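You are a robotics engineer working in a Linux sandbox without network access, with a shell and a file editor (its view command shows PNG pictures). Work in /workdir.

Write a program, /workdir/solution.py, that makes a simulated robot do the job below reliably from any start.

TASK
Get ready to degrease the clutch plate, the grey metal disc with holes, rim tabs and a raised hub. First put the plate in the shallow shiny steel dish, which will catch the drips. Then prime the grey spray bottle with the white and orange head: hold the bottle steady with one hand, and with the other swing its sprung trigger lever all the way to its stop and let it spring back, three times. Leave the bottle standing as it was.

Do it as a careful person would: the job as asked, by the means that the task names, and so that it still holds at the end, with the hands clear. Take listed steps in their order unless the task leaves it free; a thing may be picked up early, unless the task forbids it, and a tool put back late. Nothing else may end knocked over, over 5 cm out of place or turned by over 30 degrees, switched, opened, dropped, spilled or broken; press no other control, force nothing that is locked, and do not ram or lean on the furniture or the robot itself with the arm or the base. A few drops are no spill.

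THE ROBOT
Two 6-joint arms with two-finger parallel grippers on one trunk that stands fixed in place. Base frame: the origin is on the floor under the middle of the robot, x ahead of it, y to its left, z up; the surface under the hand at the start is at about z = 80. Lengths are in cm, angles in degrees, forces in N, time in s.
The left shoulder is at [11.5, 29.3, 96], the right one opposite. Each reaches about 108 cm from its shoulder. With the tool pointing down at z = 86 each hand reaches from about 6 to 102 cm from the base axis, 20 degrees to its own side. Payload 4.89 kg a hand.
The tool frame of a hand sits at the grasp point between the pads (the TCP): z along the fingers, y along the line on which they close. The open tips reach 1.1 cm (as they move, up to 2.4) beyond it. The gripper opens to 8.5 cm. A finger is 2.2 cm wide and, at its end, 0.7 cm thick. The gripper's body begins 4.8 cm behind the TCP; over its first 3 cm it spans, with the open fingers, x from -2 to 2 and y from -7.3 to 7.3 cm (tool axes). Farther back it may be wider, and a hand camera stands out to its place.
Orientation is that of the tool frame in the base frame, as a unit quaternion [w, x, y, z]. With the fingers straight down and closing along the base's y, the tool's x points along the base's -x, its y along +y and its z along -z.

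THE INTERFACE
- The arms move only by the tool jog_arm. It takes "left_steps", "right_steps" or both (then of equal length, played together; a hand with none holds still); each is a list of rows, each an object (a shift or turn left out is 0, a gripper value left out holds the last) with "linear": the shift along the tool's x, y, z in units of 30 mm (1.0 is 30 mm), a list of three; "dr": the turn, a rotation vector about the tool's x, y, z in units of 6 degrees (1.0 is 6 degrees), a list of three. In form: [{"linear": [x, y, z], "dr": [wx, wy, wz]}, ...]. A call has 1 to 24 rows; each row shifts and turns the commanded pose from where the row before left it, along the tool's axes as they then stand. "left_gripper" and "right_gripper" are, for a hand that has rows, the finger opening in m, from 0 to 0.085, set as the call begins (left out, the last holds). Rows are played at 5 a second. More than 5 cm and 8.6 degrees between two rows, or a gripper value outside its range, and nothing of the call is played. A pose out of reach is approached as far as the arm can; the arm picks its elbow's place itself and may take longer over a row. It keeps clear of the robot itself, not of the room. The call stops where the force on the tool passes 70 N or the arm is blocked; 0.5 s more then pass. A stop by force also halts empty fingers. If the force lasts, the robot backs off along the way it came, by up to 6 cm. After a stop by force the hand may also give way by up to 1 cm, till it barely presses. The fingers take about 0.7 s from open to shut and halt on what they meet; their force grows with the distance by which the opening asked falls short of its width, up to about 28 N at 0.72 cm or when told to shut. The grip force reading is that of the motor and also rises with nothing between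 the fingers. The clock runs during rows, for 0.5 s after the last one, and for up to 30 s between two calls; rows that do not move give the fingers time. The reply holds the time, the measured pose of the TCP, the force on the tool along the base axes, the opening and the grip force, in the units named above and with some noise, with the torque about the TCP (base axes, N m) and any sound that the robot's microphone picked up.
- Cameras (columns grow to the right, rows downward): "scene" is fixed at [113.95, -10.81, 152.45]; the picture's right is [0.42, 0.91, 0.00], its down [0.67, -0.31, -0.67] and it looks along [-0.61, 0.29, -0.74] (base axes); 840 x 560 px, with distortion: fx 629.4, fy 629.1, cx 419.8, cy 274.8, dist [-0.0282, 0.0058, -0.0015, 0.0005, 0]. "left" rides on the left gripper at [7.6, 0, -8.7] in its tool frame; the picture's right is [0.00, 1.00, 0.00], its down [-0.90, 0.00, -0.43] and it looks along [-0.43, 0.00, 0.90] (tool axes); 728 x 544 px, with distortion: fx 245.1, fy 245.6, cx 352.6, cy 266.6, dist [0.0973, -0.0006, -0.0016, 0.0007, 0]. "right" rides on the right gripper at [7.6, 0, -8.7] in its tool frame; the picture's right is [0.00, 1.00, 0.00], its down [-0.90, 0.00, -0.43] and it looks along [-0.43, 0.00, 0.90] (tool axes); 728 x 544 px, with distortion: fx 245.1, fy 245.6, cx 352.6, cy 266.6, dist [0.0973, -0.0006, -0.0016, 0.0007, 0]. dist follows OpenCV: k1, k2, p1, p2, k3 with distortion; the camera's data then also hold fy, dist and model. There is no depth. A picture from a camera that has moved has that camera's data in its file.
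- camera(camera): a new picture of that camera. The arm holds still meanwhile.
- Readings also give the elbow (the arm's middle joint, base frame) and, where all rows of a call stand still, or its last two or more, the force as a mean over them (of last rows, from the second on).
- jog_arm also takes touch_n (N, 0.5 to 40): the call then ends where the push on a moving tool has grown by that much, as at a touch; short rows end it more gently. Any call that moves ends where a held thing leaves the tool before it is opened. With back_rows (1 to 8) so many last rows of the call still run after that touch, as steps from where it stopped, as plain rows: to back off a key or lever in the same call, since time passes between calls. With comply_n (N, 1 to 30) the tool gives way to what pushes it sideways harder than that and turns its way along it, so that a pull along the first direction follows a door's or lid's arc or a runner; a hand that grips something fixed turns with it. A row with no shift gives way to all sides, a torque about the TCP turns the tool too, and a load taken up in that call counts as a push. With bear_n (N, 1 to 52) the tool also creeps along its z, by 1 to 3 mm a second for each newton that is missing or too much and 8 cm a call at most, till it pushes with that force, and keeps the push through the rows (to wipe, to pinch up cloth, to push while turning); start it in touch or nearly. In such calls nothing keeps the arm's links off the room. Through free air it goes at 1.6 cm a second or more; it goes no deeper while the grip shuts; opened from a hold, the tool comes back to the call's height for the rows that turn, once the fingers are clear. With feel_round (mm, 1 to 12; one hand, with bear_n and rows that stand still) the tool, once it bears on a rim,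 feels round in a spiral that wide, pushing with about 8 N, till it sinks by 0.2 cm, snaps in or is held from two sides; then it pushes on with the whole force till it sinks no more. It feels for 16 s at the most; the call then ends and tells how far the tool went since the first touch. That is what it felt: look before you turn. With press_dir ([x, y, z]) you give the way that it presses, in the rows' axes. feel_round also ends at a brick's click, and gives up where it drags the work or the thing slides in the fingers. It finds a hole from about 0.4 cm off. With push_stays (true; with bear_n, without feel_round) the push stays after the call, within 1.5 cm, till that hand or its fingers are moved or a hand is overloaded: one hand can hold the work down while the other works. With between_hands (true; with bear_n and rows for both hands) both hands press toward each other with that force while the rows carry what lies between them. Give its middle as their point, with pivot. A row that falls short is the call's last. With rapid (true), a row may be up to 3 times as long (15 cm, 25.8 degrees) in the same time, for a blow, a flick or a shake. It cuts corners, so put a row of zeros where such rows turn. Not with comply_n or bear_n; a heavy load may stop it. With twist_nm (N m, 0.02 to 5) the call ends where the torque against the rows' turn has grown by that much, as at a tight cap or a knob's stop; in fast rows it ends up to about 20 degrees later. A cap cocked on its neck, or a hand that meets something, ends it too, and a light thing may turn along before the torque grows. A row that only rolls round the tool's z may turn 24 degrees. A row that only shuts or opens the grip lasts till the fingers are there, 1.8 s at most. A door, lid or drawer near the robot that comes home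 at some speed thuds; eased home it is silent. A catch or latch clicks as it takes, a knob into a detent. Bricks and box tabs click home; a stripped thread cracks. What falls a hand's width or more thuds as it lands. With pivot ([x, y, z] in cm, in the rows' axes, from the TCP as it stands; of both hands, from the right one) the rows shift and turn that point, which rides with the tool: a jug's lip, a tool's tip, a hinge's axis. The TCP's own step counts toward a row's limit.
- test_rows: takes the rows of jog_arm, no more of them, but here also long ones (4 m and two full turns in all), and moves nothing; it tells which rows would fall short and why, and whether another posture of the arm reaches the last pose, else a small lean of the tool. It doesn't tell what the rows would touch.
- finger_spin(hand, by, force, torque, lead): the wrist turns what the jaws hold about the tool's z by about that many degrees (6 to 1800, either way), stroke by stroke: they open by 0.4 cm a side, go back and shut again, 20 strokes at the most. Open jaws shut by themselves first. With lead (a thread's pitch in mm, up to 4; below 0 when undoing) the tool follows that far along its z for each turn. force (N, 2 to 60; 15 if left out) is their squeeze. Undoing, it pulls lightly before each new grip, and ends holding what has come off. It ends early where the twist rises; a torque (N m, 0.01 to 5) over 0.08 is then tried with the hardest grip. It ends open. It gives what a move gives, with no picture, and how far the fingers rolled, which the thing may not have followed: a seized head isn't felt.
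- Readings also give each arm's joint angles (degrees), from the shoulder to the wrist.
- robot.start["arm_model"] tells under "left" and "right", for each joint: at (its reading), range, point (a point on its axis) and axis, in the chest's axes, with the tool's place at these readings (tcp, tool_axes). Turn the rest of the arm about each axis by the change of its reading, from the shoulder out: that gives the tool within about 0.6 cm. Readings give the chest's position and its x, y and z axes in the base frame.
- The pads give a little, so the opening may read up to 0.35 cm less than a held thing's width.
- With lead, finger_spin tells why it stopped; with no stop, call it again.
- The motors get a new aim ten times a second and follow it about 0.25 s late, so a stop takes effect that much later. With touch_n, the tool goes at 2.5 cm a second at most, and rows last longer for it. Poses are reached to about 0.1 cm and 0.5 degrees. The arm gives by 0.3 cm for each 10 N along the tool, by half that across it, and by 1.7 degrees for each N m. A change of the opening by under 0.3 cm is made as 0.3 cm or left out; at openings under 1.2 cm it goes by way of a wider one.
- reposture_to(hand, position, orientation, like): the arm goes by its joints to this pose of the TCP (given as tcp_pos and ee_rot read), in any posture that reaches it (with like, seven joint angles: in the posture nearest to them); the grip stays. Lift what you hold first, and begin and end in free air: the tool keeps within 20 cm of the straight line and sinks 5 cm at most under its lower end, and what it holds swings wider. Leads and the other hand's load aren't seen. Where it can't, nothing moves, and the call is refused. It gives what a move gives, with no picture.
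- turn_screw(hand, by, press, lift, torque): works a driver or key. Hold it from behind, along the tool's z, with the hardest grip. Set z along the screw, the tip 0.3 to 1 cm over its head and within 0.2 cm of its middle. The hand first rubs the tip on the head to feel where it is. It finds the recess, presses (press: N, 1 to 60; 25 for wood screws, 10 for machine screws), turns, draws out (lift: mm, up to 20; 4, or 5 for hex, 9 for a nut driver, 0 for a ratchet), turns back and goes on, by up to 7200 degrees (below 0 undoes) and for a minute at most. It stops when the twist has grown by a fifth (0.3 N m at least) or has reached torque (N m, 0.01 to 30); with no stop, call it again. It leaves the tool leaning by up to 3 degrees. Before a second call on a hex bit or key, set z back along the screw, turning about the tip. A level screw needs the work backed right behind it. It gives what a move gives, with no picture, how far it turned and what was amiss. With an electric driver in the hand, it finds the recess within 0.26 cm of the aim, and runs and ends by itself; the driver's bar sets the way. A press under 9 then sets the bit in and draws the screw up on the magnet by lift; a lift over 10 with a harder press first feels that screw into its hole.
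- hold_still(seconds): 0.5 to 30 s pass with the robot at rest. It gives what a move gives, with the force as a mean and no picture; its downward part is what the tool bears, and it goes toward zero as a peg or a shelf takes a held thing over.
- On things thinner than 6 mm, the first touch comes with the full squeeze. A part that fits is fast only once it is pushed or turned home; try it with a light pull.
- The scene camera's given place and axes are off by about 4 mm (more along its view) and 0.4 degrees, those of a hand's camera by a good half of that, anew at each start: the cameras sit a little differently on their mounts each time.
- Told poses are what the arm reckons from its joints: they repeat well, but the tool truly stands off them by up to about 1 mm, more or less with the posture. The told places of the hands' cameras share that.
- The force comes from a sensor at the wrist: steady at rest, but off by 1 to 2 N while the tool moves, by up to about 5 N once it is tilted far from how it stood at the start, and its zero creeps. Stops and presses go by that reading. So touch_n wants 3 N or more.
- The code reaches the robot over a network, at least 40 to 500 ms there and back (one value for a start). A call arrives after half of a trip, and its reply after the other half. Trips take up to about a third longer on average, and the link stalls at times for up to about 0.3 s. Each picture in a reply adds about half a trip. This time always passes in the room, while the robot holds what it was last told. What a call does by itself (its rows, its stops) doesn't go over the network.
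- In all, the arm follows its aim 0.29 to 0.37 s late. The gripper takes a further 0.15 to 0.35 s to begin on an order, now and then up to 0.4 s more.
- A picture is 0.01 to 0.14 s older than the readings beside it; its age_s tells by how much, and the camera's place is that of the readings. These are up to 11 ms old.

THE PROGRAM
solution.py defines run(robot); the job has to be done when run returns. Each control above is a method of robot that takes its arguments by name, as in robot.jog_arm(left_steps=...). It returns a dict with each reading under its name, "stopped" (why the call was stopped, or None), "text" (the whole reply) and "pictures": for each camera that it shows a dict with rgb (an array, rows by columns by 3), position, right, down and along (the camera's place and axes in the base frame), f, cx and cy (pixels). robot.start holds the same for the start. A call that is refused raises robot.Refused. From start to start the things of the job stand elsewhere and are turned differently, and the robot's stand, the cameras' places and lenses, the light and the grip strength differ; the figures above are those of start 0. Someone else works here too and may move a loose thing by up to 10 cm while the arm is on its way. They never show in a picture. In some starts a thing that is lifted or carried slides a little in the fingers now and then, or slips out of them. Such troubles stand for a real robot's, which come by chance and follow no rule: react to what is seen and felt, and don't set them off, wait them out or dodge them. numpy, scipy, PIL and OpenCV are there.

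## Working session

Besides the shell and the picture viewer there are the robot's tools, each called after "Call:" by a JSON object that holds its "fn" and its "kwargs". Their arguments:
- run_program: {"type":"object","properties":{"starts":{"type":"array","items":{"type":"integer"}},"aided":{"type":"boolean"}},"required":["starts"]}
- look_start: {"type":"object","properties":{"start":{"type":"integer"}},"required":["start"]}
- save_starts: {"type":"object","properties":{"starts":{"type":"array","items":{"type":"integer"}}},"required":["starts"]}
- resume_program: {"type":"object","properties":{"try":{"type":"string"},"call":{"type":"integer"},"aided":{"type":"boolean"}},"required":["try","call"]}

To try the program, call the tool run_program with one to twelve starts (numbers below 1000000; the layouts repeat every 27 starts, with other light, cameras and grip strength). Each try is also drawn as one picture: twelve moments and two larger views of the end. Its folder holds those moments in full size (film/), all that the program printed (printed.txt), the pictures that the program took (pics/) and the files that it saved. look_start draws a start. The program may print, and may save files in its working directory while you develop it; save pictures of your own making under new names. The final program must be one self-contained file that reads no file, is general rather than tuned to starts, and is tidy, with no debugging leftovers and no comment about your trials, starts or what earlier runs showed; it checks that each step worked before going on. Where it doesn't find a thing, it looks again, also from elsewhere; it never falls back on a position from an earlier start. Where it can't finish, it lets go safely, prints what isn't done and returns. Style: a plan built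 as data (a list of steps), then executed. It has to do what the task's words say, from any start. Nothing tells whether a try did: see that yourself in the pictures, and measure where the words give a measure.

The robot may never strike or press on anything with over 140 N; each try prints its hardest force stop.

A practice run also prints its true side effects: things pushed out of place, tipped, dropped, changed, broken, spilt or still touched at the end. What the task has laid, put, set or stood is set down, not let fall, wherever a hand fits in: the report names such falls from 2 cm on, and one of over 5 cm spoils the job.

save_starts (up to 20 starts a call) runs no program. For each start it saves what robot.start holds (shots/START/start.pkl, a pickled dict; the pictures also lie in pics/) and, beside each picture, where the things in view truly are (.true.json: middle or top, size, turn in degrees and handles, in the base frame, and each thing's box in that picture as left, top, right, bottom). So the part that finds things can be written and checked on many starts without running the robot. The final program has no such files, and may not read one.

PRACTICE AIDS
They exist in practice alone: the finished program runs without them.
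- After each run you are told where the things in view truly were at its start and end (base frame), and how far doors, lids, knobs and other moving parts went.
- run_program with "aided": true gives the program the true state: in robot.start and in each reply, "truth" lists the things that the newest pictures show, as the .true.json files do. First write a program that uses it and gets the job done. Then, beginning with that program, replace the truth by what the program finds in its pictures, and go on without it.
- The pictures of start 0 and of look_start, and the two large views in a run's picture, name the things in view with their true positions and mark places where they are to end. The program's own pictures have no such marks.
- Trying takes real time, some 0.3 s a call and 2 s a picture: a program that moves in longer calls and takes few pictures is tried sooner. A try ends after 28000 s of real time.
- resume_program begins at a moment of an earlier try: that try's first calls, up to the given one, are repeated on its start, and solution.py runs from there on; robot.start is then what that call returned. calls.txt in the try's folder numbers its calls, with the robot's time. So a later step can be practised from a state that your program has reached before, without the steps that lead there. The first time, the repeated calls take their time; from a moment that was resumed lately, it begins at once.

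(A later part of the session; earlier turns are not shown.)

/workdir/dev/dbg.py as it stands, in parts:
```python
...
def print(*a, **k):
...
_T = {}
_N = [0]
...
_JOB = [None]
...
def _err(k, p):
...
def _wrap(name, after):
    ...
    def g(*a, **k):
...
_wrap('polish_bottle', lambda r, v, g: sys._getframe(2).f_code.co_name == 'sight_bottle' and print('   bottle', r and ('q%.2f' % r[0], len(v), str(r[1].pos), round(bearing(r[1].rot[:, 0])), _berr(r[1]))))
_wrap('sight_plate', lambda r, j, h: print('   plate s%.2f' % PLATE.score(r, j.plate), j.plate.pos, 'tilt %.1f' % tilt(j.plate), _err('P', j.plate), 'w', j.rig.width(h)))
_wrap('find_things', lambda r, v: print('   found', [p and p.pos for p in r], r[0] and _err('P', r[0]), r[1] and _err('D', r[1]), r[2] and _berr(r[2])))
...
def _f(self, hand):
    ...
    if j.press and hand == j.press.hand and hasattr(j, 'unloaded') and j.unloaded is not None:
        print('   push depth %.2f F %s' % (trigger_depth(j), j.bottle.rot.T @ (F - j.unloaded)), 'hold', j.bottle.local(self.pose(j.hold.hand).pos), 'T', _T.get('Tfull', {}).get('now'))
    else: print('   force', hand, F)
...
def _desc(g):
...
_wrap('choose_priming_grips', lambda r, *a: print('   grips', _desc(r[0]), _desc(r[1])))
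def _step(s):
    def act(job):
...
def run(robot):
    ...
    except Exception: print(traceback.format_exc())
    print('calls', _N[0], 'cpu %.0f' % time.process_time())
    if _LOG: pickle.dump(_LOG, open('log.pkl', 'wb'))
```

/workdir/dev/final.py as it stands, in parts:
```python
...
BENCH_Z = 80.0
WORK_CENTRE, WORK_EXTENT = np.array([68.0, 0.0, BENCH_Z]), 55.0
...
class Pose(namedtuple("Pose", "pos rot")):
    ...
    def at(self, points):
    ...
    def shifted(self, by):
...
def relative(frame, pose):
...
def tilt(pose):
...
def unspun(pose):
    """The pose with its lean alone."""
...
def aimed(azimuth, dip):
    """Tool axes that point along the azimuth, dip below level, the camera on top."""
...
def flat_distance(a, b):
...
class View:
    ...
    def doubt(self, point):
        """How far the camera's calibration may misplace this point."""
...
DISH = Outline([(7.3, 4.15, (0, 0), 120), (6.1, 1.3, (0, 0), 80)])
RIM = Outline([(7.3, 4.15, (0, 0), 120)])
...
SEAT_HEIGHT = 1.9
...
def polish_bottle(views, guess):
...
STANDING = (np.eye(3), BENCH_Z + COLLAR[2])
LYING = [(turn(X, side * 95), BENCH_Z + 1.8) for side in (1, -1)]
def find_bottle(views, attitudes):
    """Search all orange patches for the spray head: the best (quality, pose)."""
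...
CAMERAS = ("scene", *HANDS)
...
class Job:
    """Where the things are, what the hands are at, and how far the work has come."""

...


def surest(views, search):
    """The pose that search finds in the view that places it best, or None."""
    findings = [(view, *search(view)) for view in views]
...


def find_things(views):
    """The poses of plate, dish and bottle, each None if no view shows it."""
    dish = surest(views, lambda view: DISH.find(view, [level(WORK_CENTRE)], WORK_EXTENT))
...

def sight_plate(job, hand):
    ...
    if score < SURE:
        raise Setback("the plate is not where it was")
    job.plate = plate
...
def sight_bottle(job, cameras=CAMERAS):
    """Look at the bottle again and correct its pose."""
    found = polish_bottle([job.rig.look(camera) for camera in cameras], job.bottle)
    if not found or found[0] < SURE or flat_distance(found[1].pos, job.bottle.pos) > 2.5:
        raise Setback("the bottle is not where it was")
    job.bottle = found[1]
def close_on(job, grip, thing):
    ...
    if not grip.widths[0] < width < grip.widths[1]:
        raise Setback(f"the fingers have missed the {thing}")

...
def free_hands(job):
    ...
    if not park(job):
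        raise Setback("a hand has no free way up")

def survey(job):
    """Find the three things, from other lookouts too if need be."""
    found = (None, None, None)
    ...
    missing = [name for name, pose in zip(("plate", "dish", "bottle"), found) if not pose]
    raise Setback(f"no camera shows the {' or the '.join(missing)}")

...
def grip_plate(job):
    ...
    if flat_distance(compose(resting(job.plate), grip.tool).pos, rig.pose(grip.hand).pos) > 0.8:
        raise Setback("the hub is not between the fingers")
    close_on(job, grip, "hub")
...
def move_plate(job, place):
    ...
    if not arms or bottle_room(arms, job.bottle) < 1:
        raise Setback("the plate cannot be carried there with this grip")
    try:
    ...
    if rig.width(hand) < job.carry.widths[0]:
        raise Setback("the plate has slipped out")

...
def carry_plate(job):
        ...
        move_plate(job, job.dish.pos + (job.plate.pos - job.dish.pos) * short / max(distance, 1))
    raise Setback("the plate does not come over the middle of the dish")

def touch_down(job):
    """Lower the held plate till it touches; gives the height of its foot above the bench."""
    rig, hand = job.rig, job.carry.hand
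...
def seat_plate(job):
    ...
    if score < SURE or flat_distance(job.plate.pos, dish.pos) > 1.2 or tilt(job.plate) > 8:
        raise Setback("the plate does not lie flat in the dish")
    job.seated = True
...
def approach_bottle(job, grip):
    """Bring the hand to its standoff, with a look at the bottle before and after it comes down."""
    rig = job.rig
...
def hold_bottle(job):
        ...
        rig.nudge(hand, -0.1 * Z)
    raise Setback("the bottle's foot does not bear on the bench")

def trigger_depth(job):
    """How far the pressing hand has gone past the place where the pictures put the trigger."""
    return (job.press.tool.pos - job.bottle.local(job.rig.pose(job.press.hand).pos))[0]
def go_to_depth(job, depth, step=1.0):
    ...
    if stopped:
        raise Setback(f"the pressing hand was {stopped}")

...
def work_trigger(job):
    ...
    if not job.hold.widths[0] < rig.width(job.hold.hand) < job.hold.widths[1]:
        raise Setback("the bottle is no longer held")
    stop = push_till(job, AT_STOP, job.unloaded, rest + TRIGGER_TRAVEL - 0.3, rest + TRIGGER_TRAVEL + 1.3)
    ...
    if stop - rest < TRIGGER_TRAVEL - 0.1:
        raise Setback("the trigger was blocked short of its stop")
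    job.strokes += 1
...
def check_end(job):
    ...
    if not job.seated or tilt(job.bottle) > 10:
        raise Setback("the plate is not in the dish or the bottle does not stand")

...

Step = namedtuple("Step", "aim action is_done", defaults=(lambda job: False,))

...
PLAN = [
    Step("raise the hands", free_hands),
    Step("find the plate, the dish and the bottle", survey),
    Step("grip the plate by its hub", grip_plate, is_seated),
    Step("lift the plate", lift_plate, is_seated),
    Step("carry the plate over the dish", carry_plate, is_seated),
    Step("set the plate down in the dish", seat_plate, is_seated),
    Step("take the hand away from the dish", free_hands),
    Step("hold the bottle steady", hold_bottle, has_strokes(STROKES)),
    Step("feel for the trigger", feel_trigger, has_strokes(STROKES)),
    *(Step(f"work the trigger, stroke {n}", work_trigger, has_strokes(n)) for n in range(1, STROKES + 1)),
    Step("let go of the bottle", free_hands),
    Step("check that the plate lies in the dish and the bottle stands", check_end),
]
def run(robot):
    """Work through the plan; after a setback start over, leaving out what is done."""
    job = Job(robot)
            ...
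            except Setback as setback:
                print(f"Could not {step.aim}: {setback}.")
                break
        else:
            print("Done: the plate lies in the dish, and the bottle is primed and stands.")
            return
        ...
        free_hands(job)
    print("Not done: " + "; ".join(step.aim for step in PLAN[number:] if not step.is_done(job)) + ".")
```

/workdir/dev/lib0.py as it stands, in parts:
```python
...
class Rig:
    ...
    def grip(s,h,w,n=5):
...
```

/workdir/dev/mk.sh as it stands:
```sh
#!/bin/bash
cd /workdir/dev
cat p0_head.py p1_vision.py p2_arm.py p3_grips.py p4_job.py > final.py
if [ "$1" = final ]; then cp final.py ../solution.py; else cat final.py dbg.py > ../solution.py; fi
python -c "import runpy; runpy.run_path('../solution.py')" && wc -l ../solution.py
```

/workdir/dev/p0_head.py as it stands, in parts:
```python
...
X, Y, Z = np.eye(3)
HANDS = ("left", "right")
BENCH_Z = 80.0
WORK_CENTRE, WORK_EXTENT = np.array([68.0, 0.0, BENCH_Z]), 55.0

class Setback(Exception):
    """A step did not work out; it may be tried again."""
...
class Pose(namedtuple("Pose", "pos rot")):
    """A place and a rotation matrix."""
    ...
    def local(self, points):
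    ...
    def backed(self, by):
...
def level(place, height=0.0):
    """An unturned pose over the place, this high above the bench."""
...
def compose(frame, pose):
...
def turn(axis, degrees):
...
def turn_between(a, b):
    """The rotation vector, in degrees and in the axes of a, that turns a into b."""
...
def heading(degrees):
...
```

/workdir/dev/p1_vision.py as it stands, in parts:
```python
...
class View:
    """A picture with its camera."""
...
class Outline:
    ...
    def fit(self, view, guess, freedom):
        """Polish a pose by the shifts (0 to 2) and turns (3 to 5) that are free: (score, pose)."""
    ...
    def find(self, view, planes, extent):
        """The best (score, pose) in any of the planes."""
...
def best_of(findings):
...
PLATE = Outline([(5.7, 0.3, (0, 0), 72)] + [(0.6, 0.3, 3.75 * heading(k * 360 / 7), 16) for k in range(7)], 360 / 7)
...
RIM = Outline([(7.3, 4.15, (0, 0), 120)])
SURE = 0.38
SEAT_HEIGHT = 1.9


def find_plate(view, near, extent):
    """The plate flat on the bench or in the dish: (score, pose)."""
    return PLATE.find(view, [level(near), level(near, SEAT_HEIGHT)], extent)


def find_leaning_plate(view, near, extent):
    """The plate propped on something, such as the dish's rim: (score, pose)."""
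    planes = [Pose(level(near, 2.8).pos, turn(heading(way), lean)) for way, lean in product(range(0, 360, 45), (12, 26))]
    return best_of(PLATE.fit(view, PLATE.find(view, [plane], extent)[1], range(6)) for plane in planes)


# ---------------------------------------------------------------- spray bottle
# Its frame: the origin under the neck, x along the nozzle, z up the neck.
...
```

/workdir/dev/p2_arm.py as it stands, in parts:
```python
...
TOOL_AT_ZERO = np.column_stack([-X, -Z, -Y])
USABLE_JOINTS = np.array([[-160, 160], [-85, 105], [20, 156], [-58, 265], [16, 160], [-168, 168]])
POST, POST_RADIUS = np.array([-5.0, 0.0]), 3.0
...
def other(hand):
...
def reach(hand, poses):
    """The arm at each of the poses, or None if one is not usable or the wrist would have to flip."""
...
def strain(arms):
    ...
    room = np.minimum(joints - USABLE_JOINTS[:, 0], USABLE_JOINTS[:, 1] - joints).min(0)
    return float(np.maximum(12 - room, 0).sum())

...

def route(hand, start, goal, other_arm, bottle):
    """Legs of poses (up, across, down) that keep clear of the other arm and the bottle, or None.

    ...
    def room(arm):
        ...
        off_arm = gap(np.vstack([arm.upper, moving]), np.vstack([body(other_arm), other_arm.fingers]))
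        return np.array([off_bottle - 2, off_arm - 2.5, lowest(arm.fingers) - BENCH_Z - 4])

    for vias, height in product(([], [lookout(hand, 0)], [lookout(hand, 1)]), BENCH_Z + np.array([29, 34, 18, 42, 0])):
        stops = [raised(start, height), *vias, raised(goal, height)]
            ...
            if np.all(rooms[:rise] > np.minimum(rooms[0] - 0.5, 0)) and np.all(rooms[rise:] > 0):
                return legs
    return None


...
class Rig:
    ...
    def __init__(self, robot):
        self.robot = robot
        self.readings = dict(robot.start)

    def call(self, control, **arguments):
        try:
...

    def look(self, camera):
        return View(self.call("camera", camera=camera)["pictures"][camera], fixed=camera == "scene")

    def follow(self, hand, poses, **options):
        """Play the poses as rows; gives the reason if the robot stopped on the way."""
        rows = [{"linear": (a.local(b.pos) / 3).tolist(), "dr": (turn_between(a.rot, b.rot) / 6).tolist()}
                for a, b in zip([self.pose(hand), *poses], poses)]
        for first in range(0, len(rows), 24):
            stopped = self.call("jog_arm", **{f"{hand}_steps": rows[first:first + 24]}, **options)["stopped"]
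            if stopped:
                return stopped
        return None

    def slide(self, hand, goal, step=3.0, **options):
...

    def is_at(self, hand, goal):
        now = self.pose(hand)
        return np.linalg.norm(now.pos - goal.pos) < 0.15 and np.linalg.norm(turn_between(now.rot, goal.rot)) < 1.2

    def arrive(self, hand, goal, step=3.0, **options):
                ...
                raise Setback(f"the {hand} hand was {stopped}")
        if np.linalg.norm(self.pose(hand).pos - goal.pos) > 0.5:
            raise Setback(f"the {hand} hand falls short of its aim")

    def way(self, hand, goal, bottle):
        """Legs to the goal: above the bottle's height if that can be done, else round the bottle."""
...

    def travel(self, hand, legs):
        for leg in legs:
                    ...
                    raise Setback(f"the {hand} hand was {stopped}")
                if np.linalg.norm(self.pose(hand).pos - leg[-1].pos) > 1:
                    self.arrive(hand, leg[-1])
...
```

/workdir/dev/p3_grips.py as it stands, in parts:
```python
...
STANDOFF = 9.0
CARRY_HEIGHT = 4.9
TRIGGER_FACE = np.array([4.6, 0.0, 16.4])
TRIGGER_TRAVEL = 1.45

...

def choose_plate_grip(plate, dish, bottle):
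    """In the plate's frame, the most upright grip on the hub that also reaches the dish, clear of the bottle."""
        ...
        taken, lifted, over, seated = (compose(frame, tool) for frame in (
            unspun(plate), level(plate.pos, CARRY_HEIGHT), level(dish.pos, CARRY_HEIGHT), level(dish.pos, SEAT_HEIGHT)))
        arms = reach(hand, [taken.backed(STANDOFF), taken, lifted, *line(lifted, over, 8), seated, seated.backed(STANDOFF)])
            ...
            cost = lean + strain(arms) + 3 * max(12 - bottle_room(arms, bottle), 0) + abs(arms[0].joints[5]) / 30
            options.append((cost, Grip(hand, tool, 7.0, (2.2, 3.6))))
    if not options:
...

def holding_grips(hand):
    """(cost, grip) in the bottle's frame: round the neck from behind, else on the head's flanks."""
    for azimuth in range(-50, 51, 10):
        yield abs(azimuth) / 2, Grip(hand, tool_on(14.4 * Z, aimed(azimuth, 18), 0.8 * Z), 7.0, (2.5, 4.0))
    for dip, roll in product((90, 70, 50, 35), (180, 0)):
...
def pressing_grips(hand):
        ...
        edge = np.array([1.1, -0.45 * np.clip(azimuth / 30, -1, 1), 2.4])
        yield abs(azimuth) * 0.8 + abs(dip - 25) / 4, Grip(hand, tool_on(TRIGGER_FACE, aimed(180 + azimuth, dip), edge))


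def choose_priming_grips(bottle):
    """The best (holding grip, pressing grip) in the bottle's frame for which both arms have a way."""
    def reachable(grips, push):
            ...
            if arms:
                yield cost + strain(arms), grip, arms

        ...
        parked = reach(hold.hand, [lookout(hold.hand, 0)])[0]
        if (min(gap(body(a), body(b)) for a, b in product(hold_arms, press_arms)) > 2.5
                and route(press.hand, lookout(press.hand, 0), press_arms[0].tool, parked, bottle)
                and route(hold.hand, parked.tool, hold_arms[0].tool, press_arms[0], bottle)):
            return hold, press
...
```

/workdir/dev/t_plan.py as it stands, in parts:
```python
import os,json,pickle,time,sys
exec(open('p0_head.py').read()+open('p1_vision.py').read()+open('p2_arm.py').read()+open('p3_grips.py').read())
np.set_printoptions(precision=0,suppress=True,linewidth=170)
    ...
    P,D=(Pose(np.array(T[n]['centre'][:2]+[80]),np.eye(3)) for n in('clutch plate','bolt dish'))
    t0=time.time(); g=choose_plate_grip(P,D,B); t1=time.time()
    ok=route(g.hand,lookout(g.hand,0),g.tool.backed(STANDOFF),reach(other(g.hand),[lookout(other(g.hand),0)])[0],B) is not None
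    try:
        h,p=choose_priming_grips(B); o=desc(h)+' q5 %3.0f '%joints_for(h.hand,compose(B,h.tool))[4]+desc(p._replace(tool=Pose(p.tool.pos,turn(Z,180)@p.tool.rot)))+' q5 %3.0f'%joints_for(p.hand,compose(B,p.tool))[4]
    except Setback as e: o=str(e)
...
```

```bash
cd /workdir/dev; python - <<'EOF'
s=open('p2_arm.py').read()
s=s.replace("USABLE_JOINTS = np.array([[-160, 160], [-85, 105], [20, 156], [-58, 265], [16, 160], [-168, 168]])",
            "USABLE_JOINTS = np.array([[-165, 165], [-88, 108], [12, 158], [-60, 267], [12, 164], [-172, 172]])\nARM_GAP = 5.5")
s=s.replace("return float(np.maximum(12 - room, 0).sum())","return float((np.maximum([16, 16, 22, 16, 20, 16] - room, 0) ** 2).sum() / 8)")
s=s.replace('def route(hand,','def routes(hand,').replace('"""Legs of poses (up, across, down) that keep clear of the other arm and the bottle, or None.','"""Ways, as legs of poses (up, across, down), that keep clear of the other arm and the bottle.')
s=s.replace("off_arm - 2.5,","off_arm - ARM_GAP,").replace('''                return legs
    return None
''','''                yield legs
''')
s=s.replace("np.array([29, 34, 18, 42, 0])","np.array([29, 34, 26, 18, 42, 0])")
a=s.index('    def way('); b=s.index('    def travel(')
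s=s[:a]+'''    def can_follow(self, hand, legs):
        """Whether the robot itself finds the legs in reach and clear of its own parts."""
        stride = int(np.ceil(sum(map(len, legs)) / (24 - len(legs))))
        marks = [pose for leg in legs for pose in leg[::-stride][::-1]]
        return "fall short" not in self.call("test_rows", **{f"{hand}_steps": self.rows(hand, marks)})["text"]

    def way(self, hand, goal, bottle):
        """Legs to the goal: above the bottle's height if that can be done, else round the bottle."""
        for known in (None, bottle):
            for legs in routes(hand, self.pose(hand), goal, self.arm(other(hand)), known):
                if self.can_follow(hand, legs):
                    return legs
        raise Setback(f"there is no free way for the {hand} hand")

'''+s[b:]
a=s.index('    def look('); b=s.index('        for first in range(0, len(rows), 24):')
s=s[:a]+'''    def look(self, camera):
        view = View(self.call("camera", camera=camera)["pictures"][camera], fixed=camera == "scene")
        view.camera = view.camera.backed(self.camera_setback[camera])
        return view

    def rows(self, hand, poses):
        return [{"linear": (a.local(b.pos) / 3).tolist(), "dr": (turn_between(a.rot, b.rot) / 6).tolist()}
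                for a, b in zip([self.pose(hand), *poses], poses)]

    def follow(self, hand, poses, **options):
        """Play the poses as rows; gives the reason if the robot stopped on the way."""
        rows = self.rows(hand, poses)
'''+s[b:]
s=s.replace('camera_setback','camera_offset')
s=s.replace('''        self.readings = dict(robot.start)
''','''        self.readings = dict(robot.start)
        self.camera_offset = dict.fromkeys(CAMERAS, 0.0)
''')
open('p2_arm.py','w').write(s)

s=open('p0_head.py').read()
s=s.replace('HANDS = ("left", "right")\n','HANDS = ("left", "right")\nCAMERAS = ("scene", *HANDS)\n')
open('p0_head.py','w').write(s)

s=open('p1_vision.py').read()
a=s.index('SURE = 0.38'); b=s.index('# ---------------------------------------------------------------- spray bottle')
s=s[:a]+'''SEAT_HEIGHT = 1.9
CLEAR, SURE, HALF_HIDDEN = 0.55, 0.38, 0.28


def fit_plate(view, planes, extent):
    """The best (score, pose) for the plate near any of the planes, its height and lean left free."""
    return best_of(PLATE.fit(view, PLATE.find(view, [plane], extent)[1], range(6)) for plane in planes)


def leaning_planes(place):
    """Where a plate may lie that is propped on something, such as the dish's rim."""
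    return [Pose(level(place, 2.8).pos, turn(heading(way), lean)) for way, lean in product(range(0, 360, 45), (12, 26))]


'''+s[b:]
open('p1_vision.py','w').write(s)

s=open('p3_grips.py').read()
s=s.replace("CARRY_HEIGHT = 4.9\n","CARRY_HEIGHT, CROSSING_HEIGHT = 4.8, 5.8\n")
s=s.replace('def choose_plate_grip(plate, dish, bottle):','''def staleness(grip, tried):
    """A cost for taking a grip again that was tried before."""
    return 12 * sum(old.hand == grip.hand and np.allclose(old.tool.rot, grip.tool.rot) for old in tried)


def choose_plate_grip(plate, dish, bottle, tried):''')
s=s.replace('''            options.append((cost, Grip(hand, tool, 7.0, (2.2, 3.6))))''','''            grip = Grip(hand, tool, 7.0, (2.2, 3.6))
            options.append((cost + staleness(grip, tried), grip))''')
s=s.replace("level(plate.pos, CARRY_HEIGHT), level(dish.pos, CARRY_HEIGHT)","level(plate.pos, CROSSING_HEIGHT), level(dish.pos, CROSSING_HEIGHT)")
s=s.replace('def choose_priming_grips(bottle):','def choose_priming_grips(bottle, tried):').replace("yield cost + strain(arms), grip, arms","yield cost + strain(arms) + staleness(grip, tried), grip, arms")
s=s.replace("product(hold_arms, press_arms)) > 2.5","product(hold_arms, press_arms)) > ARM_GAP")
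s=s.replace("and route(press.hand, lookout(press.hand, 0), press_arms[0].tool, parked, bottle)","and any(routes(press.hand, lookout(press.hand, 0), press_arms[0].tool, parked, bottle))")
s=s.replace("and route(hold.hand, parked.tool, hold_arms[0].tool, press_arms[0], bottle))","and any(routes(hold.hand, parked.tool, hold_arms[0].tool, press_arms[0], bottle)))")
open('p3_grips.py','w').write(s)

s=open('t_plan.py').read()
s=s.replace('choose_plate_grip(P,D,B)','choose_plate_grip(P,D,B,[])').replace('choose_priming_grips(B)','choose_priming_grips(B,[])').replace("ok=route(","ok=any(routes(").replace("[0],B) is not None","[0],B))")
s=s.replace("    try:\n        h,p","    try:\n        h,p").replace("ok=any(routes(g.hand,lookout(g.hand,0),g.tool.backed","ok=any(routes(g.hand,lookout(g.hand,0),compose(P,g.tool).backed")
open('t_plan.py','w').write(s)
EOF
python t_plan.py | cut -c1-150
```

```text
[-35. -25. 106.  81.  50.  90.] 26.663713940131725
[-11.   8.  78.  88.  60.  94.] 41.58043483381617
[ -7. -41. 129. 122.  59. 143.] 33.500207078122365
[-6. 34. 42. 55. 61. 53.] 41.18710328316009
0 l az+165 dip 90 cam+165 True | [48.  6.] 47.0 r az +20 dip 18 q5  46 l az  -0 dip 25 q5  48 0.7 0.1
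1 l az  -0 dip 70 cam+180 True | [ 47. -21.] 91.0 r az  +0 dip 18 q5  29 l az  -0 dip 25 q5  35 0.2 0.1
2 l az -15 dip 70 cam+165 True | [ 44. -10.] 128.0 r az  +0 dip 18 q5  42 l az -20 dip 35 q5  52 0.2 0.1
3 l az+165 dip 90 cam+165 True | [48. 13.] 149.0 r az  +0 dip 18 q5  38 l az +50 dip 35 q5 137 0.6 0.2
4 l az+150 dip 90 cam+150 True | [47. -2.] -48.0 l az +50 dip 18 q5 141 r az  -0 dip 25 q5  44 1.2 0.1
5 l az+180 dip 90 cam+180 True | [ 56. -21.] -11.0 l az  +0 dip 18 q5 130 r az -30 dip 25 q5  60 0.6 1.0
6 l az+150 dip 90 cam+150 True | [ 47. -27.] -143.0 l az  +0 dip 18 q5  27 r az +30 dip 25 q5  34 1.2 0.2
7 l az+165 dip 90 cam+165 True | [ 42. -13.] 150.0 r az  +0 dip 18 q5  58 l az +10 dip 35 q5 122 0.5 0.1
8 l az+150 dip 90 cam+150 True | [ 39. -17.] 115.0 r az  +0 dip 18 q5  42 l az -10 dip 35 q5  58 0.9 0.1
9 l az+165 dip 90 cam+165 True | [ 38. -24.] 127.0 r az  +0 dip 18 q5  57 l az +20 dip 35 q5 114 0.6 0.1
10 l az+165 dip 90 cam+165 True | [53. 16.] -34.0 l az +50 dip 18 q5 137 r az -10 dip 25 q5  36 0.5 0.2
11 l az+180 dip 90 cam+180 True | [30. -7.] 131.0 r az  +0 dip 18 q5  39 l az +20 dip 35 q5 118 0.6 0.1
12 l az -75 dip 80 cam+105 True | [49. 11.] 68.0 r az +10 dip 18 q5  38 l az  -0 dip 25 q5  40 0.4 0.2
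13 l az  -0 dip 80 cam+180 True | [ 51. -24.] 149.0 r az  +0 dip 18 q5  67 l az +10 dip 35 q5 119 0.7 0.3
14 l az -15 dip 70 cam+165 True | [43. -8.] -17.0 l az +10 dip 18 q5 138 r az  -0 dip 25 q5  66 0.5 0.2
15 l az+180 dip 90 cam+180 True | [ 52. -26.] 140.0 r az  +0 dip 18 q5  63 l az +20 dip 35 q5 120 0.6 0.2
16 l az+165 dip 90 cam+165 True | [ 48. -16.] 138.0 r az  +0 dip 18 q5  53 l az +20 dip 35 q5 115 1.4 0.3
17 l az-165 dip 80 cam-165 True | [48. -2.] -41.0 l az +40 dip 18 q5 136 r az  -0 dip 25 q5  48 1.3 0.2
18 l az -15 dip 80 cam+165 True | [ 44. -17.] -13.0 l az  +0 dip 18 q5 135 r az  -0 dip 35 q5  75 0.4 3.0
19 l az+150 dip 90 cam+150 True | [41. -6.] 155.0 r az  +0 dip 18 q5  55 l az +10 dip 35 q5 124 1.6 0.2
20 l az+165 dip 90 cam+165 True | [ 56. -35.] -19.0 l az -50 dip 18 q5  64 r az -10 dip 35 q5  78 0.7 1.5
21 l az+180 dip 90 cam+180 True | [47. -6.] 123.0 r az  +0 dip 18 q5  35 l az -20 dip 35 q5  43 0.9 0.2
22 l az -15 dip 70 cam+165 True | [ 45. -21.] 136.0 r az  +0 dip 18 q5  57 l az +20 dip 35 q5 118 0.4 0.3
23 l az+150 dip 90 cam+150 True | [53.  3.] 122.0 r az  +0 dip 18 q5  28 l az -10 dip 35 q5  41 1.2 0.2
24 l az+180 dip 90 cam+180 True | [ 45. -24.] 129.0 r az  +0 dip 18 q5  56 l az -20 dip 35 q5  64 0.9 0.2
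25 l az+180 dip 90 cam+180 True | [ 37. -23.] 108.0 r az  +0 dip 18 q5  46 l az  -0 dip 35 q5  66 0.8 0.1
26 l az+180 dip 90 cam+180 True | [36.  3.] 58.0 r az -40 dip 18 q5 127 l az  -0 dip 25 q5  39 0.9 0.2
```

```bash
cd /workdir/dev; python - <<'EOF'
s=open('p2_arm.py').read()
s=s.replace("0) ** 2).sum() / 8)","0) ** 2).sum() / 12)")
open('p2_arm.py','w').write(s)
s=open('p3_grips.py').read()
s=s.replace("yield abs(azimuth) / 2, Grip","yield azimuth ** 2 / 45, Grip").replace("yield abs(azimuth) * 0.8 + abs(dip - 25) / 4,","yield azimuth ** 2 / 35 + abs(dip - 25) / 4,")
s=s.replace("TRIGGER_TRAVEL = 1.45","TRIGGER_TRAVEL = 1.5")
s=s.replace('''def holding_grips(hand):''','''def righting_arc(bottle):
    """The poses of a lying bottle as it is tipped up over its foot's edge, to hang just off the bench."""
    side = np.sign(bottle.rot[2, 1])
    edge = np.array([0.0, -2.6 * side, 0.0])
    rots = [(part, bottle.rot @ turn(X, -side * tilt(bottle) * part)) for part in np.linspace(0, 1, 25)]
    return [tool_on(bottle.at(edge) + 0.8 * part * Z, rot, edge) for part, rot in rots]


def choose_righting_grip(bottle, tried):
    """In the frame of a lying bottle, a grip on its shoulder from the upper side that reaches through the arc."""
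    options = []
    for hand, dip, roll in product(HANDS, (25, 15, 35), (0, 180)):
        axes = aimed(-90 * np.sign(bottle.rot[2, 1]), dip) @ turn(Z, roll)
        grip = Grip(hand, tool_on(13.4 * Z, axes, 1.3 * Z), 7.0, (2.6, 5.2))
        tools = [compose(frame, grip.tool) for frame in righting_arc(bottle)]
        arms = reach(hand, [tools[0].backed(STANDOFF), *tools, tools[-1].backed(STANDOFF)])
        if arms:
            options.append((strain(arms) + abs(dip - 25) / 2 + roll / 10 + staleness(grip, tried), grip))
    if not options:
        raise Setback("no hand can stand the bottle up")
    return min(options, key=lambda option: option[0])[1]


def holding_grips(hand):''')
open('p3_grips.py','w').write(s)
EOF
cat > p4_job.py <<'EOF'


# ---------------------------------------------------------------- what the job knows

GUARD = 8.0
TOUCH, BEARING_DOWN, AT_STOP = 2.5, 4.0, 14.0
STROKES = 3
MAX_SETBACKS = 10


class Job:
    """Where the things are, what the hands are at, and how far the work has come."""

    def __init__(self, robot):
        self.rig = Rig(robot)
        self.plate = self.dish = self.bottle = None
        self.carry = self.pickup = None
        self.hold = self.press = self.trigger_rest = self.unloaded = None
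        self.reached_in = {}
        self.tried = []
        self.seated = False
        self.strokes = 0


def surest(views, search):
    """The pose that search finds in the view that places it best, or None."""
    findings = [(view, *search(view)) for view in views]
    findings = [(view.doubt(pose.pos) / score, pose) for view, score, pose in findings if score > SURE]
    return min(findings, key=lambda found: found[0], default=(0.0, None))[1]


def rest_height(plate, dish):
    return SEAT_HEIGHT if flat_distance(plate.pos, dish.pos) < 4 else 0.0


def find_things(views):
    """The poses of plate, dish and bottle, each None if no view shows it."""
    dish = surest(views, lambda view: DISH.find(view, [level(WORK_CENTRE)], WORK_EXTENT))
    plate = surest(views, lambda view: PLATE.find(view, [level(WORK_CENTRE, 1.0)], WORK_EXTENT))
    if not dish:
        place, extent = (plate.pos, 13) if plate else (WORK_CENTRE, WORK_EXTENT)
        dish = surest(views, lambda view: RIM.find(view, [level(place)], extent))
    if dish and plate:
        plane = level(plate.pos, rest_height(plate, dish))
        plate = surest(views, lambda view: PLATE.find(view, [plane], 3)) or plate
    elif dish:
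        plate = surest(views, lambda view: fit_plate(view, leaning_planes(dish.pos), 13))
    quality, bottle = find_bottle(views, [STANDING, *LYING])
    return plate, dish, bottle if quality > SURE else None


def sight_plate(job, hand, wanted=CLEAR):
    """Look at the plate from close by and correct its pose; gives the view."""
    view, near = job.rig.look(hand), job.plate
    found = PLATE.fit(view, near, range(6))
    for planes in ([unspun(near).backed(by) for by in (-0.7, 0, 0.7)],
                   [level(near.pos), level(near.pos, SEAT_HEIGHT), *leaning_planes(near.pos)]):
        found = best_of([found, fit_plate(view, planes, 3.5)])
        if found[0] > wanted:
            break
    if found[0] < HALF_HIDDEN:
        raise Setback("the plate is not where it was")
    job.plate = found[1]
    return view


def sight_bottle(job, cameras=CAMERAS):
    """Look at the bottle again and correct its pose."""
    views = [job.rig.look(camera) for camera in cameras]
    found = polish_bottle(views, job.bottle)
    if not found or found[0] < SURE or flat_distance(found[1].pos, job.bottle.pos) > 2.0:
        quality, bottle = find_bottle(views, [STANDING, *LYING])
        job.bottle = bottle if quality > SURE else job.bottle
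        raise Setback("the bottle is not where it was")
    job.bottle = found[1]


def reach_in(job, grip, frame, distance):
    """Bring the hand slowly to this distance short of its grip on a thing."""
    job.reached_in[grip.hand] = (grip.opening, STANDOFF - distance)
    job.rig.arrive(grip.hand, compose(frame, grip.tool).backed(distance), step=0.6, touch_n=GUARD)


def holds(job, grip):
    return grip.widths[0] < job.rig.width(grip.hand) < grip.widths[1]


def close_on(job, grip, thing):
    job.rig.set_fingers(grip.hand, 0.0)
    if not holds(job, grip):
        raise Setback(f"the fingers have missed the {thing}")


# ---------------------------------------------------------------- steps: hands and eyes

def let_go(job):
    """Put back what is carried, open the hands and draw them back the way they came."""
    rig = job.rig
    if job.carry and holds(job, job.carry):
        with suppress(Setback):
            move_plate(job, job.plate.pos, CROSSING_HEIGHT)
            move_plate(job, job.pickup, CROSSING_HEIGHT)
        touch_down(job)
    job.carry = None
    while job.reached_in:
        hand, (opening, depth) = job.reached_in.popitem()
        if rig.width(hand) < opening - 0.5:
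            rig.set_fingers(hand, opening)
        rig.slide(hand, rig.pose(hand).backed(depth), step=0.8, touch_n=2 * GUARD)


def park(job, number=0):
    """Take both hands up to a lookout, the one first that has a free way; tells whether both got there."""
    rig = job.rig
    waiting = [hand for hand in HANDS if not rig.is_at(hand, lookout(hand, number), 3.0)]
    for hand in waiting + waiting[:1]:
        if hand in waiting:
            with suppress(Setback):
                rig.travel(hand, rig.way(hand, lookout(hand, number), job.bottle))
                waiting.remove(hand)
    return not waiting


def free_hands(job):
    let_go(job)
    if not park(job):
        raise Setback("a hand has no free way up")


def survey(job):
    """Find the three things, from other lookouts too if need be."""
    found = (None, None, None)
    for number in range(len(LOOKOUTS)):
        park(job, number)
        found = [new or old for new, old in zip(find_things([job.rig.look(camera) for camera in CAMERAS]), found)]
        if all(found):
            job.plate, job.dish, job.bottle = found
            job.seated = job.seated and rest_height(job.plate, job.dish) > 0
            park(job)
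            return
    missing = [name for name, pose in zip(("plate", "dish", "bottle"), found) if not pose]
    raise Setback(f"no camera shows the {' or the '.join(missing)}")


# ---------------------------------------------------------------- steps: the plate

def true_up_camera(job, hand, view):
    """A plate that lies flat has a known height, which tells how far the camera sits off along its view."""
    along = view.camera.rot[:, 2]
    offset = (job.plate.pos[2] - BENCH_Z - rest_height(job.plate, job.dish)) / along[2]
    if tilt(job.plate) < 3.5 and abs(offset) < 1.6:
        job.rig.camera_offset[hand] += offset
        job.plate = job.plate.shifted(-offset * along)


def grip_plate(job):
    rig = job.rig
    grip = choose_plate_grip(job.plate, job.dish, job.bottle, job.tried)
    job.tried.append(grip)
    rig.set_fingers(grip.hand, grip.opening)
    rig.travel(grip.hand, rig.way(grip.hand, compose(unspun(job.plate), grip.tool).backed(STANDOFF), job.bottle))
    true_up_camera(job, grip.hand, sight_plate(job, grip.hand))
    for distance in (4.0, 0.0):
        aim = unspun(job.plate) if tilt(job.plate) > 3.5 else Pose(job.plate.pos, np.eye(3))
        reach_in(job, grip, aim, distance)
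        sight_plate(job, grip.hand, SURE)
    if np.linalg.norm(job.plate.pos - aim.pos) > 0.7:
        raise Setback("the hub is not between the fingers")
    close_on(job, grip, "hub")
    job.carry, job.pickup = grip, job.plate.pos
    note_hold(job)


def note_hold(job):
    """See how the plate sits in the fingers; gives the view."""
    hand = job.carry.hand
    view = sight_plate(job, hand, HALF_HIDDEN)
    job.carry = job.carry._replace(tool=relative(unspun(job.plate), job.rig.pose(hand)))
    return view


def move_plate(job, place, height):
    """Bring the held plate, level, to this height over the place."""
    rig, hand = job.rig, job.carry.hand
    held = relative(rig.pose(hand), job.plate)
    goal = compose(level(place, height), job.carry.tool)
    arms = reach(hand, line(rig.pose(hand), goal))
    if not arms or bottle_room(arms, job.bottle) < 0.5:
        raise Setback("the plate cannot be carried there with this grip")
    try:
        rig.arrive(hand, goal, step=0.6, touch_n=GUARD)
    finally:
        job.plate = compose(rig.pose(hand), held)
    if not holds(job, job.carry):
        raise Setback("the plate has slipped out")


def sight_dish(job):
    """Check the plate's hold and find the dish's rim again; tells whether the carrying hand's camera saw it."""
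    rig, plane = job.rig, level(job.dish.pos)
    score, dish = RIM.find(note_hold(job), [plane], 12)
    if score < SURE:
        dish = surest([rig.look("scene"), rig.look(other(job.carry.hand))], lambda view: RIM.find(view, [plane], 12))
    if not dish:
        raise Setback("the dish is not where it was")
    job.dish = dish
    return score > SURE


def carry_plate(job):
    """Lift the plate and bring it, a stretch at a time, up to the dish's side."""
    move_plate(job, job.pickup, CARRY_HEIGHT if flat_distance(job.pickup, job.dish.pos) > 15 else CROSSING_HEIGHT)
    sight_bottle(job, ("scene", other(job.carry.hand)))
    for _ in range(5):
        sight_dish(job)
        distance = flat_distance(job.plate.pos, job.dish.pos)
        if distance < 17:
            return
        stretch = min(distance - 15.5, 12.0) / distance
        move_plate(job, job.plate.pos + (job.dish.pos - job.plate.pos) * stretch, CARRY_HEIGHT)


def centre_plate(job):
    """Cross the rim and bring the plate over the dish's middle by the hand's camera."""
    move_plate(job, job.plate.pos, CROSSING_HEIGHT)
    for _ in range(6):
        distance = flat_distance(job.plate.pos, job.dish.pos)
        stretch = 0.5 if distance > 10 else 1.0
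        move_plate(job, job.plate.pos + (job.dish.pos - job.plate.pos) * stretch, CROSSING_HEIGHT)
        if sight_dish(job) and flat_distance(job.plate.pos, job.dish.pos) < 0.25 and tilt(job.plate) < 4:
            return
    if flat_distance(job.plate.pos, job.dish.pos) > 0.8:
        raise Setback("the plate does not come over the middle of the dish")


def touch_down(job):
    """Lower the held plate till it touches; gives the height of its foot above the bench."""
    rig, hand = job.rig, job.carry.hand
    held = relative(rig.pose(hand), job.plate)
    rig.nudge(hand, (BENCH_Z - 0.6 - job.plate.pos[2]) * Z, step=0.27, touch_n=4.0)
    job.plate = compose(rig.pose(hand), held)
    return job.plate.pos[2] - BENCH_Z


def seat_plate(job):
    """Lower the plate, let go only once it is on the dish's floor, and see that it lies flat."""
    for _ in range(3):
        centre_plate(job)
        if abs(touch_down(job) - SEAT_HEIGHT) < 0.7:
            break
    else:
        raise Setback("the plate does not come down to the dish's floor")
    hand, job.carry = job.carry.hand, None
    let_go(job)
    score, dish = RIM.find(sight_plate(job, hand), [level(job.dish.pos)], 4)
    if score < HALF_HIDDEN or flat_distance(job.plate.pos, dish.pos) > 1.2 or tilt(job.plate) > 7:
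        raise Setback("the plate does not lie flat in the dish")
    job.seated = True


# ---------------------------------------------------------------- steps: the bottle

def approach_bottle(job, grip):
    """Bring the hand to its standoff, with a look at the bottle before and after it comes down."""
    rig = job.rig
    job.tried.append(grip)
    rig.set_fingers(grip.hand, grip.opening)
    legs = rig.way(grip.hand, compose(job.bottle, grip.tool).backed(STANDOFF), job.bottle)
    for part in (legs[:-1], legs[-1:]):
        rig.travel(grip.hand, part)
        sight_bottle(job)


def put_fingers_round(job, grip):
    """Reach in by stages, looking after each, since a touch would already tip the bottle."""
    for distance in (STANDOFF, 6.0, 3.0, 0.0):
        reach_in(job, grip, job.bottle, distance)
        sight_bottle(job)
    if np.linalg.norm(compose(job.bottle, grip.tool).pos - job.rig.pose(grip.hand).pos) > 1.0:
        raise Setback("the bottle is not between the fingers")


def stand_bottle(job):
    """Tip a bottle that lies on its side up onto its foot."""
    rig = job.rig
    grip = choose_righting_grip(job.bottle, job.tried)
    approach_bottle(job, grip)
    put_fingers_round(job, grip)
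    close_on(job, grip, "bottle")
    arc, tool = righting_arc(job.bottle), relative(job.bottle, rig.pose(grip.hand))
    stopped = rig.follow(grip.hand, [compose(frame, tool) for frame in arc[1:]])
    if stopped or not holds(job, grip):
        raise Setback("the bottle did not follow the hand")
    if not rig.nudge(grip.hand, -2.4 * Z, step=0.15, touch_n=5.0):
        raise Setback("the bottle's foot has not met the bench")
    job.bottle = Pose(level(arc[-1].pos).pos, arc[-1].rot)
    let_go(job)
    sight_bottle(job)


def hold_bottle(job):
    """Take the bottle by its neck and bear down a little, so that its foot cannot slide."""
    rig = job.rig
    job.hold, job.press = choose_priming_grips(job.bottle, job.tried)
    hand = job.hold.hand
    approach_bottle(job, job.press)
    approach_bottle(job, job.hold)
    put_fingers_round(job, job.hold)
    unloaded = rig.force(hand)[2]
    close_on(job, job.hold, "bottle")
    for _ in range(7):
        if rig.force(hand)[2] - unloaded > BEARING_DOWN:
            return
        rig.nudge(hand, -0.1 * Z)
    raise Setback("the bottle's foot does not bear on the bench")


def press_depth(job):
    """How far the pressing hand has gone past the place where the pictures put the trigger."""
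    return (job.press.tool.pos - job.bottle.local(job.rig.pose(job.press.hand).pos))[0]


def hands_apart(job):
    """The distance between the hands along the nozzle, which leaves out how far the bottle gives."""
    return (job.rig.pose(job.press.hand).pos - job.rig.pose(job.hold.hand).pos) @ job.bottle.rot[:, 0]


def press_to(job, depth, step):
    stopped = job.rig.slide(job.press.hand, compose(job.bottle, job.press.tool.shifted(-depth * X)), step)
    if stopped:
        raise Setback(f"the pressing hand was {stopped}")


def press_till(job, force, first, last):
    """Advance in small steps from the first depth on till the push has this force; tells whether it came."""
    for depth in np.arange(first, last, 0.2):
        press_to(job, depth, 0.4)
        if (job.rig.force(job.press.hand) - job.unloaded) @ job.bottle.rot[:, 0] > force:
            return True
    return False


def touch_trigger(job, first, last):
    job.unloaded = job.rig.force(job.press.hand)
    return press_till(job, TOUCH, first, last)


def feel_trigger(job):
    rig, hand = job.rig, job.press.hand
    reach_in(job, job.press, job.bottle, 5.0)
    sight_bottle(job, ("scene", hand))
    job.reached_in[hand] = (0.0, STANDOFF)
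    rig.arrive(hand, compose(job.bottle, job.press.tool.shifted(1.4 * X)), step=0.6, touch_n=GUARD)
    if not touch_trigger(job, -0.8, 1.3):
        raise Setback("the fingertips do not find the trigger")


def work_trigger(job):
    """From a light touch, swing the lever to its stop, let it go, and feel that it is back."""
    if not holds(job, job.hold):
        raise Setback("the bottle is no longer held")
    rest, apart = press_depth(job), hands_apart(job)
    at_stop = press_till(job, AT_STOP, rest + TRIGGER_TRAVEL, rest + TRIGGER_TRAVEL + 1.5)
    travel = apart - hands_apart(job)
    press_to(job, rest - 1.2, 3.0)
    if not at_stop or travel > TRIGGER_TRAVEL + 0.9:
        raise Setback("the fingertips have slid off the trigger")
    if travel < TRIGGER_TRAVEL - 0.3:
        raise Setback("the trigger was blocked short of its stop")
    job.strokes += 1
    if not touch_trigger(job, rest - 0.4, rest + 0.7):
        raise Setback("the trigger has not sprung back")


def check_end(job):
    survey(job)
    if not (is_seated(job) and bottle_stands(job)):
        raise Setback("the plate is not in the dish or the bottle does not stand")


# ---------------------------------------------------------------- the plan

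Step = namedtuple("Step", "aim action is_done", defaults=(lambda job: False,))


def is_seated(job):
    return job.seated


def bottle_stands(job):
    return job.bottle is not None and tilt(job.bottle) < 10


def has_strokes(count):
    return lambda job: job.strokes >= count


PLAN = [
    Step("raise the hands", free_hands),
    Step("find the plate, the dish and the bottle", survey),
    Step("grip the plate by its hub", grip_plate, is_seated),
    Step("carry the plate to the dish", carry_plate, is_seated),
    Step("set the plate down in the dish", seat_plate, is_seated),
    Step("take the hand away from the dish", free_hands),
    Step("stand the bottle up", stand_bottle, bottle_stands),
    Step("clear the way to the bottle", free_hands),
    Step("hold the bottle steady", hold_bottle, has_strokes(STROKES)),
    Step("feel for the trigger", feel_trigger, has_strokes(STROKES)),
    *(Step(f"work the trigger, stroke {n}", work_trigger, has_strokes(n)) for n in range(1, STROKES + 1)),
    Step("let go of the bottle", free_hands),
    Step("check that the plate lies in the dish and the bottle stands", check_end),
]


def run(robot):
    """Work through the plan; after a setback start over, leaving out what is done."""
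    job = Job(robot)
    for _ in range(MAX_SETBACKS + 1):
        for number, step in enumerate(PLAN):
            try:
                if not step.is_done(job):
                    step.action(job)
            except Setback as setback:
                print(f"Could not {step.aim}: {setback}.")
                break
        else:
            print("Done: the plate lies in the dish, and the bottle is primed and stands.")
            return
    with suppress(Setback):
        free_hands(job)
    print("Not done: " + "; ".join(step.aim for step in PLAN[number:] if not step.is_done(job)) + ".")
EOF
python - <<'EOF'
s=open('p2_arm.py').read()
s=s.replace('''    def is_at(self, hand, goal):
        now = self.pose(hand)
        return np.linalg.norm(now.pos - goal.pos) < 0.15 and np.linalg.norm(turn_between(now.rot, goal.rot)) < 1.2
''','''    def is_at(self, hand, goal, within=0.15):
        now = self.pose(hand)
        return np.linalg.norm(now.pos - goal.pos) < within and np.linalg.norm(turn_between(now.rot, goal.rot)) < 8 * within
''')
s=s.replace('''        if np.linalg.norm(self.pose(hand).pos - goal.pos) > 0.5:
            raise''','''        if not self.is_at(hand, goal, 0.5):
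            raise''')
s=s.replace("if np.linalg.norm(self.pose(hand).pos - leg[-1].pos) > 1:","if not self.is_at(hand, leg[-1], 1.0):")
open('p2_arm.py','w').write(s)
s=open('dbg.py').read()
s=s.replace("lambda r, j, h: print('   plate s","lambda r, j, h, *w: print('   plate s").replace("trigger_depth(j)","press_depth(j)")
s=s.replace("def _step(s):","_wrap('choose_righting_grip', lambda r, *a: print('   righting', _desc(r)))\n_wrap('true_up_camera', lambda r, j, h, v: print('   cam offset', j.rig.camera_offset, _err('P', j.plate)))\n_wrap('hands_apart', lambda r, j: _AP.append(r))\n_AP = []\n_wrap('press_till', lambda r, j, f, *a: f > 10 and _TM.append(_T.get('Tfull', {}).get('now')))\n_TM = []\ndef _step(s):")
s=s.replace("    print('calls', _N[0]","    print('SUM travel', [round(float(a - b), 2) for a, b in zip(_AP[::2], _AP[1::2])], 'angles', _TM, [_desc(g) for g in _JOB[0].tried])\n    print('calls', _N[0]")
open('dbg.py','w').write(s)
EOF
./mk.sh;  python t_plan.py | cut -c1-150 | awk 'NR>4' | cut -d'|' -f2 | paste - - | cut -c1-200
```

```text
1260 ../solution.py
 [48.  6.] 47.0 r az +20 dip 18 q5  46 l az  -0 dip 25 q5  48 0.8 0.2	 [ 47. -21.] 91.0 r az  +0 dip 18 q5  29 l az  -0 dip 25 q5  35 0.3 0.2
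 [ 44. -10.] 128.0 r az  +0 dip 18 q5  42 l az -10 dip 35 q5  63 0.2 0.2	 [48. 13.] 149.0 r az  +0 dip 18 q5  38 l az +30 dip 35 q5 116 1.0 0.3
 [47. -2.] -48.0 l az -20 dip 18 q5  40 r az  -0 dip 25 q5  44 1.3 0.2	 [ 56. -21.] -11.0 l az  +0 dip 18 q5 130 r az -30 dip 25 q5  60 0.8 1.6
 [ 47. -27.] -143.0 l az  +0 dip 18 q5  27 r az +20 dip 35 q5  37 1.6 0.2	 [ 42. -13.] 150.0 r az  +0 dip 18 q5  58 l az +10 dip 35 q5 122 0.7 0.1
 [ 39. -17.] 115.0 r az  +0 dip 18 q5  42 l az -10 dip 35 q5  58 1.0 0.1	 [ 38. -24.] 127.0 r az  +0 dip 18 q5  57 l az +20 dip 35 q5 114 0.8 0.2
 [53. 16.] -34.0 l az -30 dip 18 q5  22 r az -10 dip 25 q5  36 0.5 0.1	 [30. -7.] 131.0 r az  +0 dip 18 q5  39 l az +20 dip 35 q5 118 0.8 0.1
 [49. 11.] 68.0 r az +10 dip 18 q5  38 l az  -0 dip 25 q5  40 0.4 0.1	 [ 51. -24.] 149.0 r az  +0 dip 18 q5  67 l az +10 dip 35 q5 119 0.4 0.1
 [43. -8.] -17.0 l az +10 dip 18 q5 138 r az  -0 dip 25 q5  66 0.3 0.2	 [ 52. -26.] 140.0 r az  +0 dip 18 q5  63 l az +10 dip 35 q5 110 0.4 0.1
 [ 48. -16.] 138.0 r az  +0 dip 18 q5  53 l az +20 dip 35 q5 115 0.8 0.2	 [48. -2.] -41.0 l az -20 dip 18 q5  48 r az  -0 dip 25 q5  48 1.0 0.1
 [ 44. -17.] -13.0 l az  +0 dip 18 q5 135 r az  -0 dip 35 q5  75 0.3 2.6	 [41. -6.] 155.0 r az  +0 dip 18 q5  55 l az +10 dip 35 q5 124 1.4 0.2
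 [ 56. -35.] -19.0 l az -10 dip 18 q5 115 r az -40 dip 25 q5  59 0.8 1.5	 [47. -6.] 123.0 r az  +0 dip 18 q5  35 l az -10 dip 35 q5  51 0.8 0.2
 [ 45. -21.] 136.0 r az  +0 dip 18 q5  57 l az +20 dip 35 q5 118 0.4 0.3	 [53.  3.] 122.0 r az  +0 dip 18 q5  28 l az -10 dip 35 q5  41 1.3 0.2
 [ 45. -24.] 129.0 r az  +0 dip 18 q5  56 l az -20 dip 35 q5  64 0.8 0.2	 [ 37. -23.] 108.0 r az  +0 dip 18 q5  46 l az -10 dip 25 q5  50 0.8 0.2
 [36.  3.] 58.0 r az -40 dip 18 q5 127 l az  -0 dip 25 q5  39 0.8 0.2	
```

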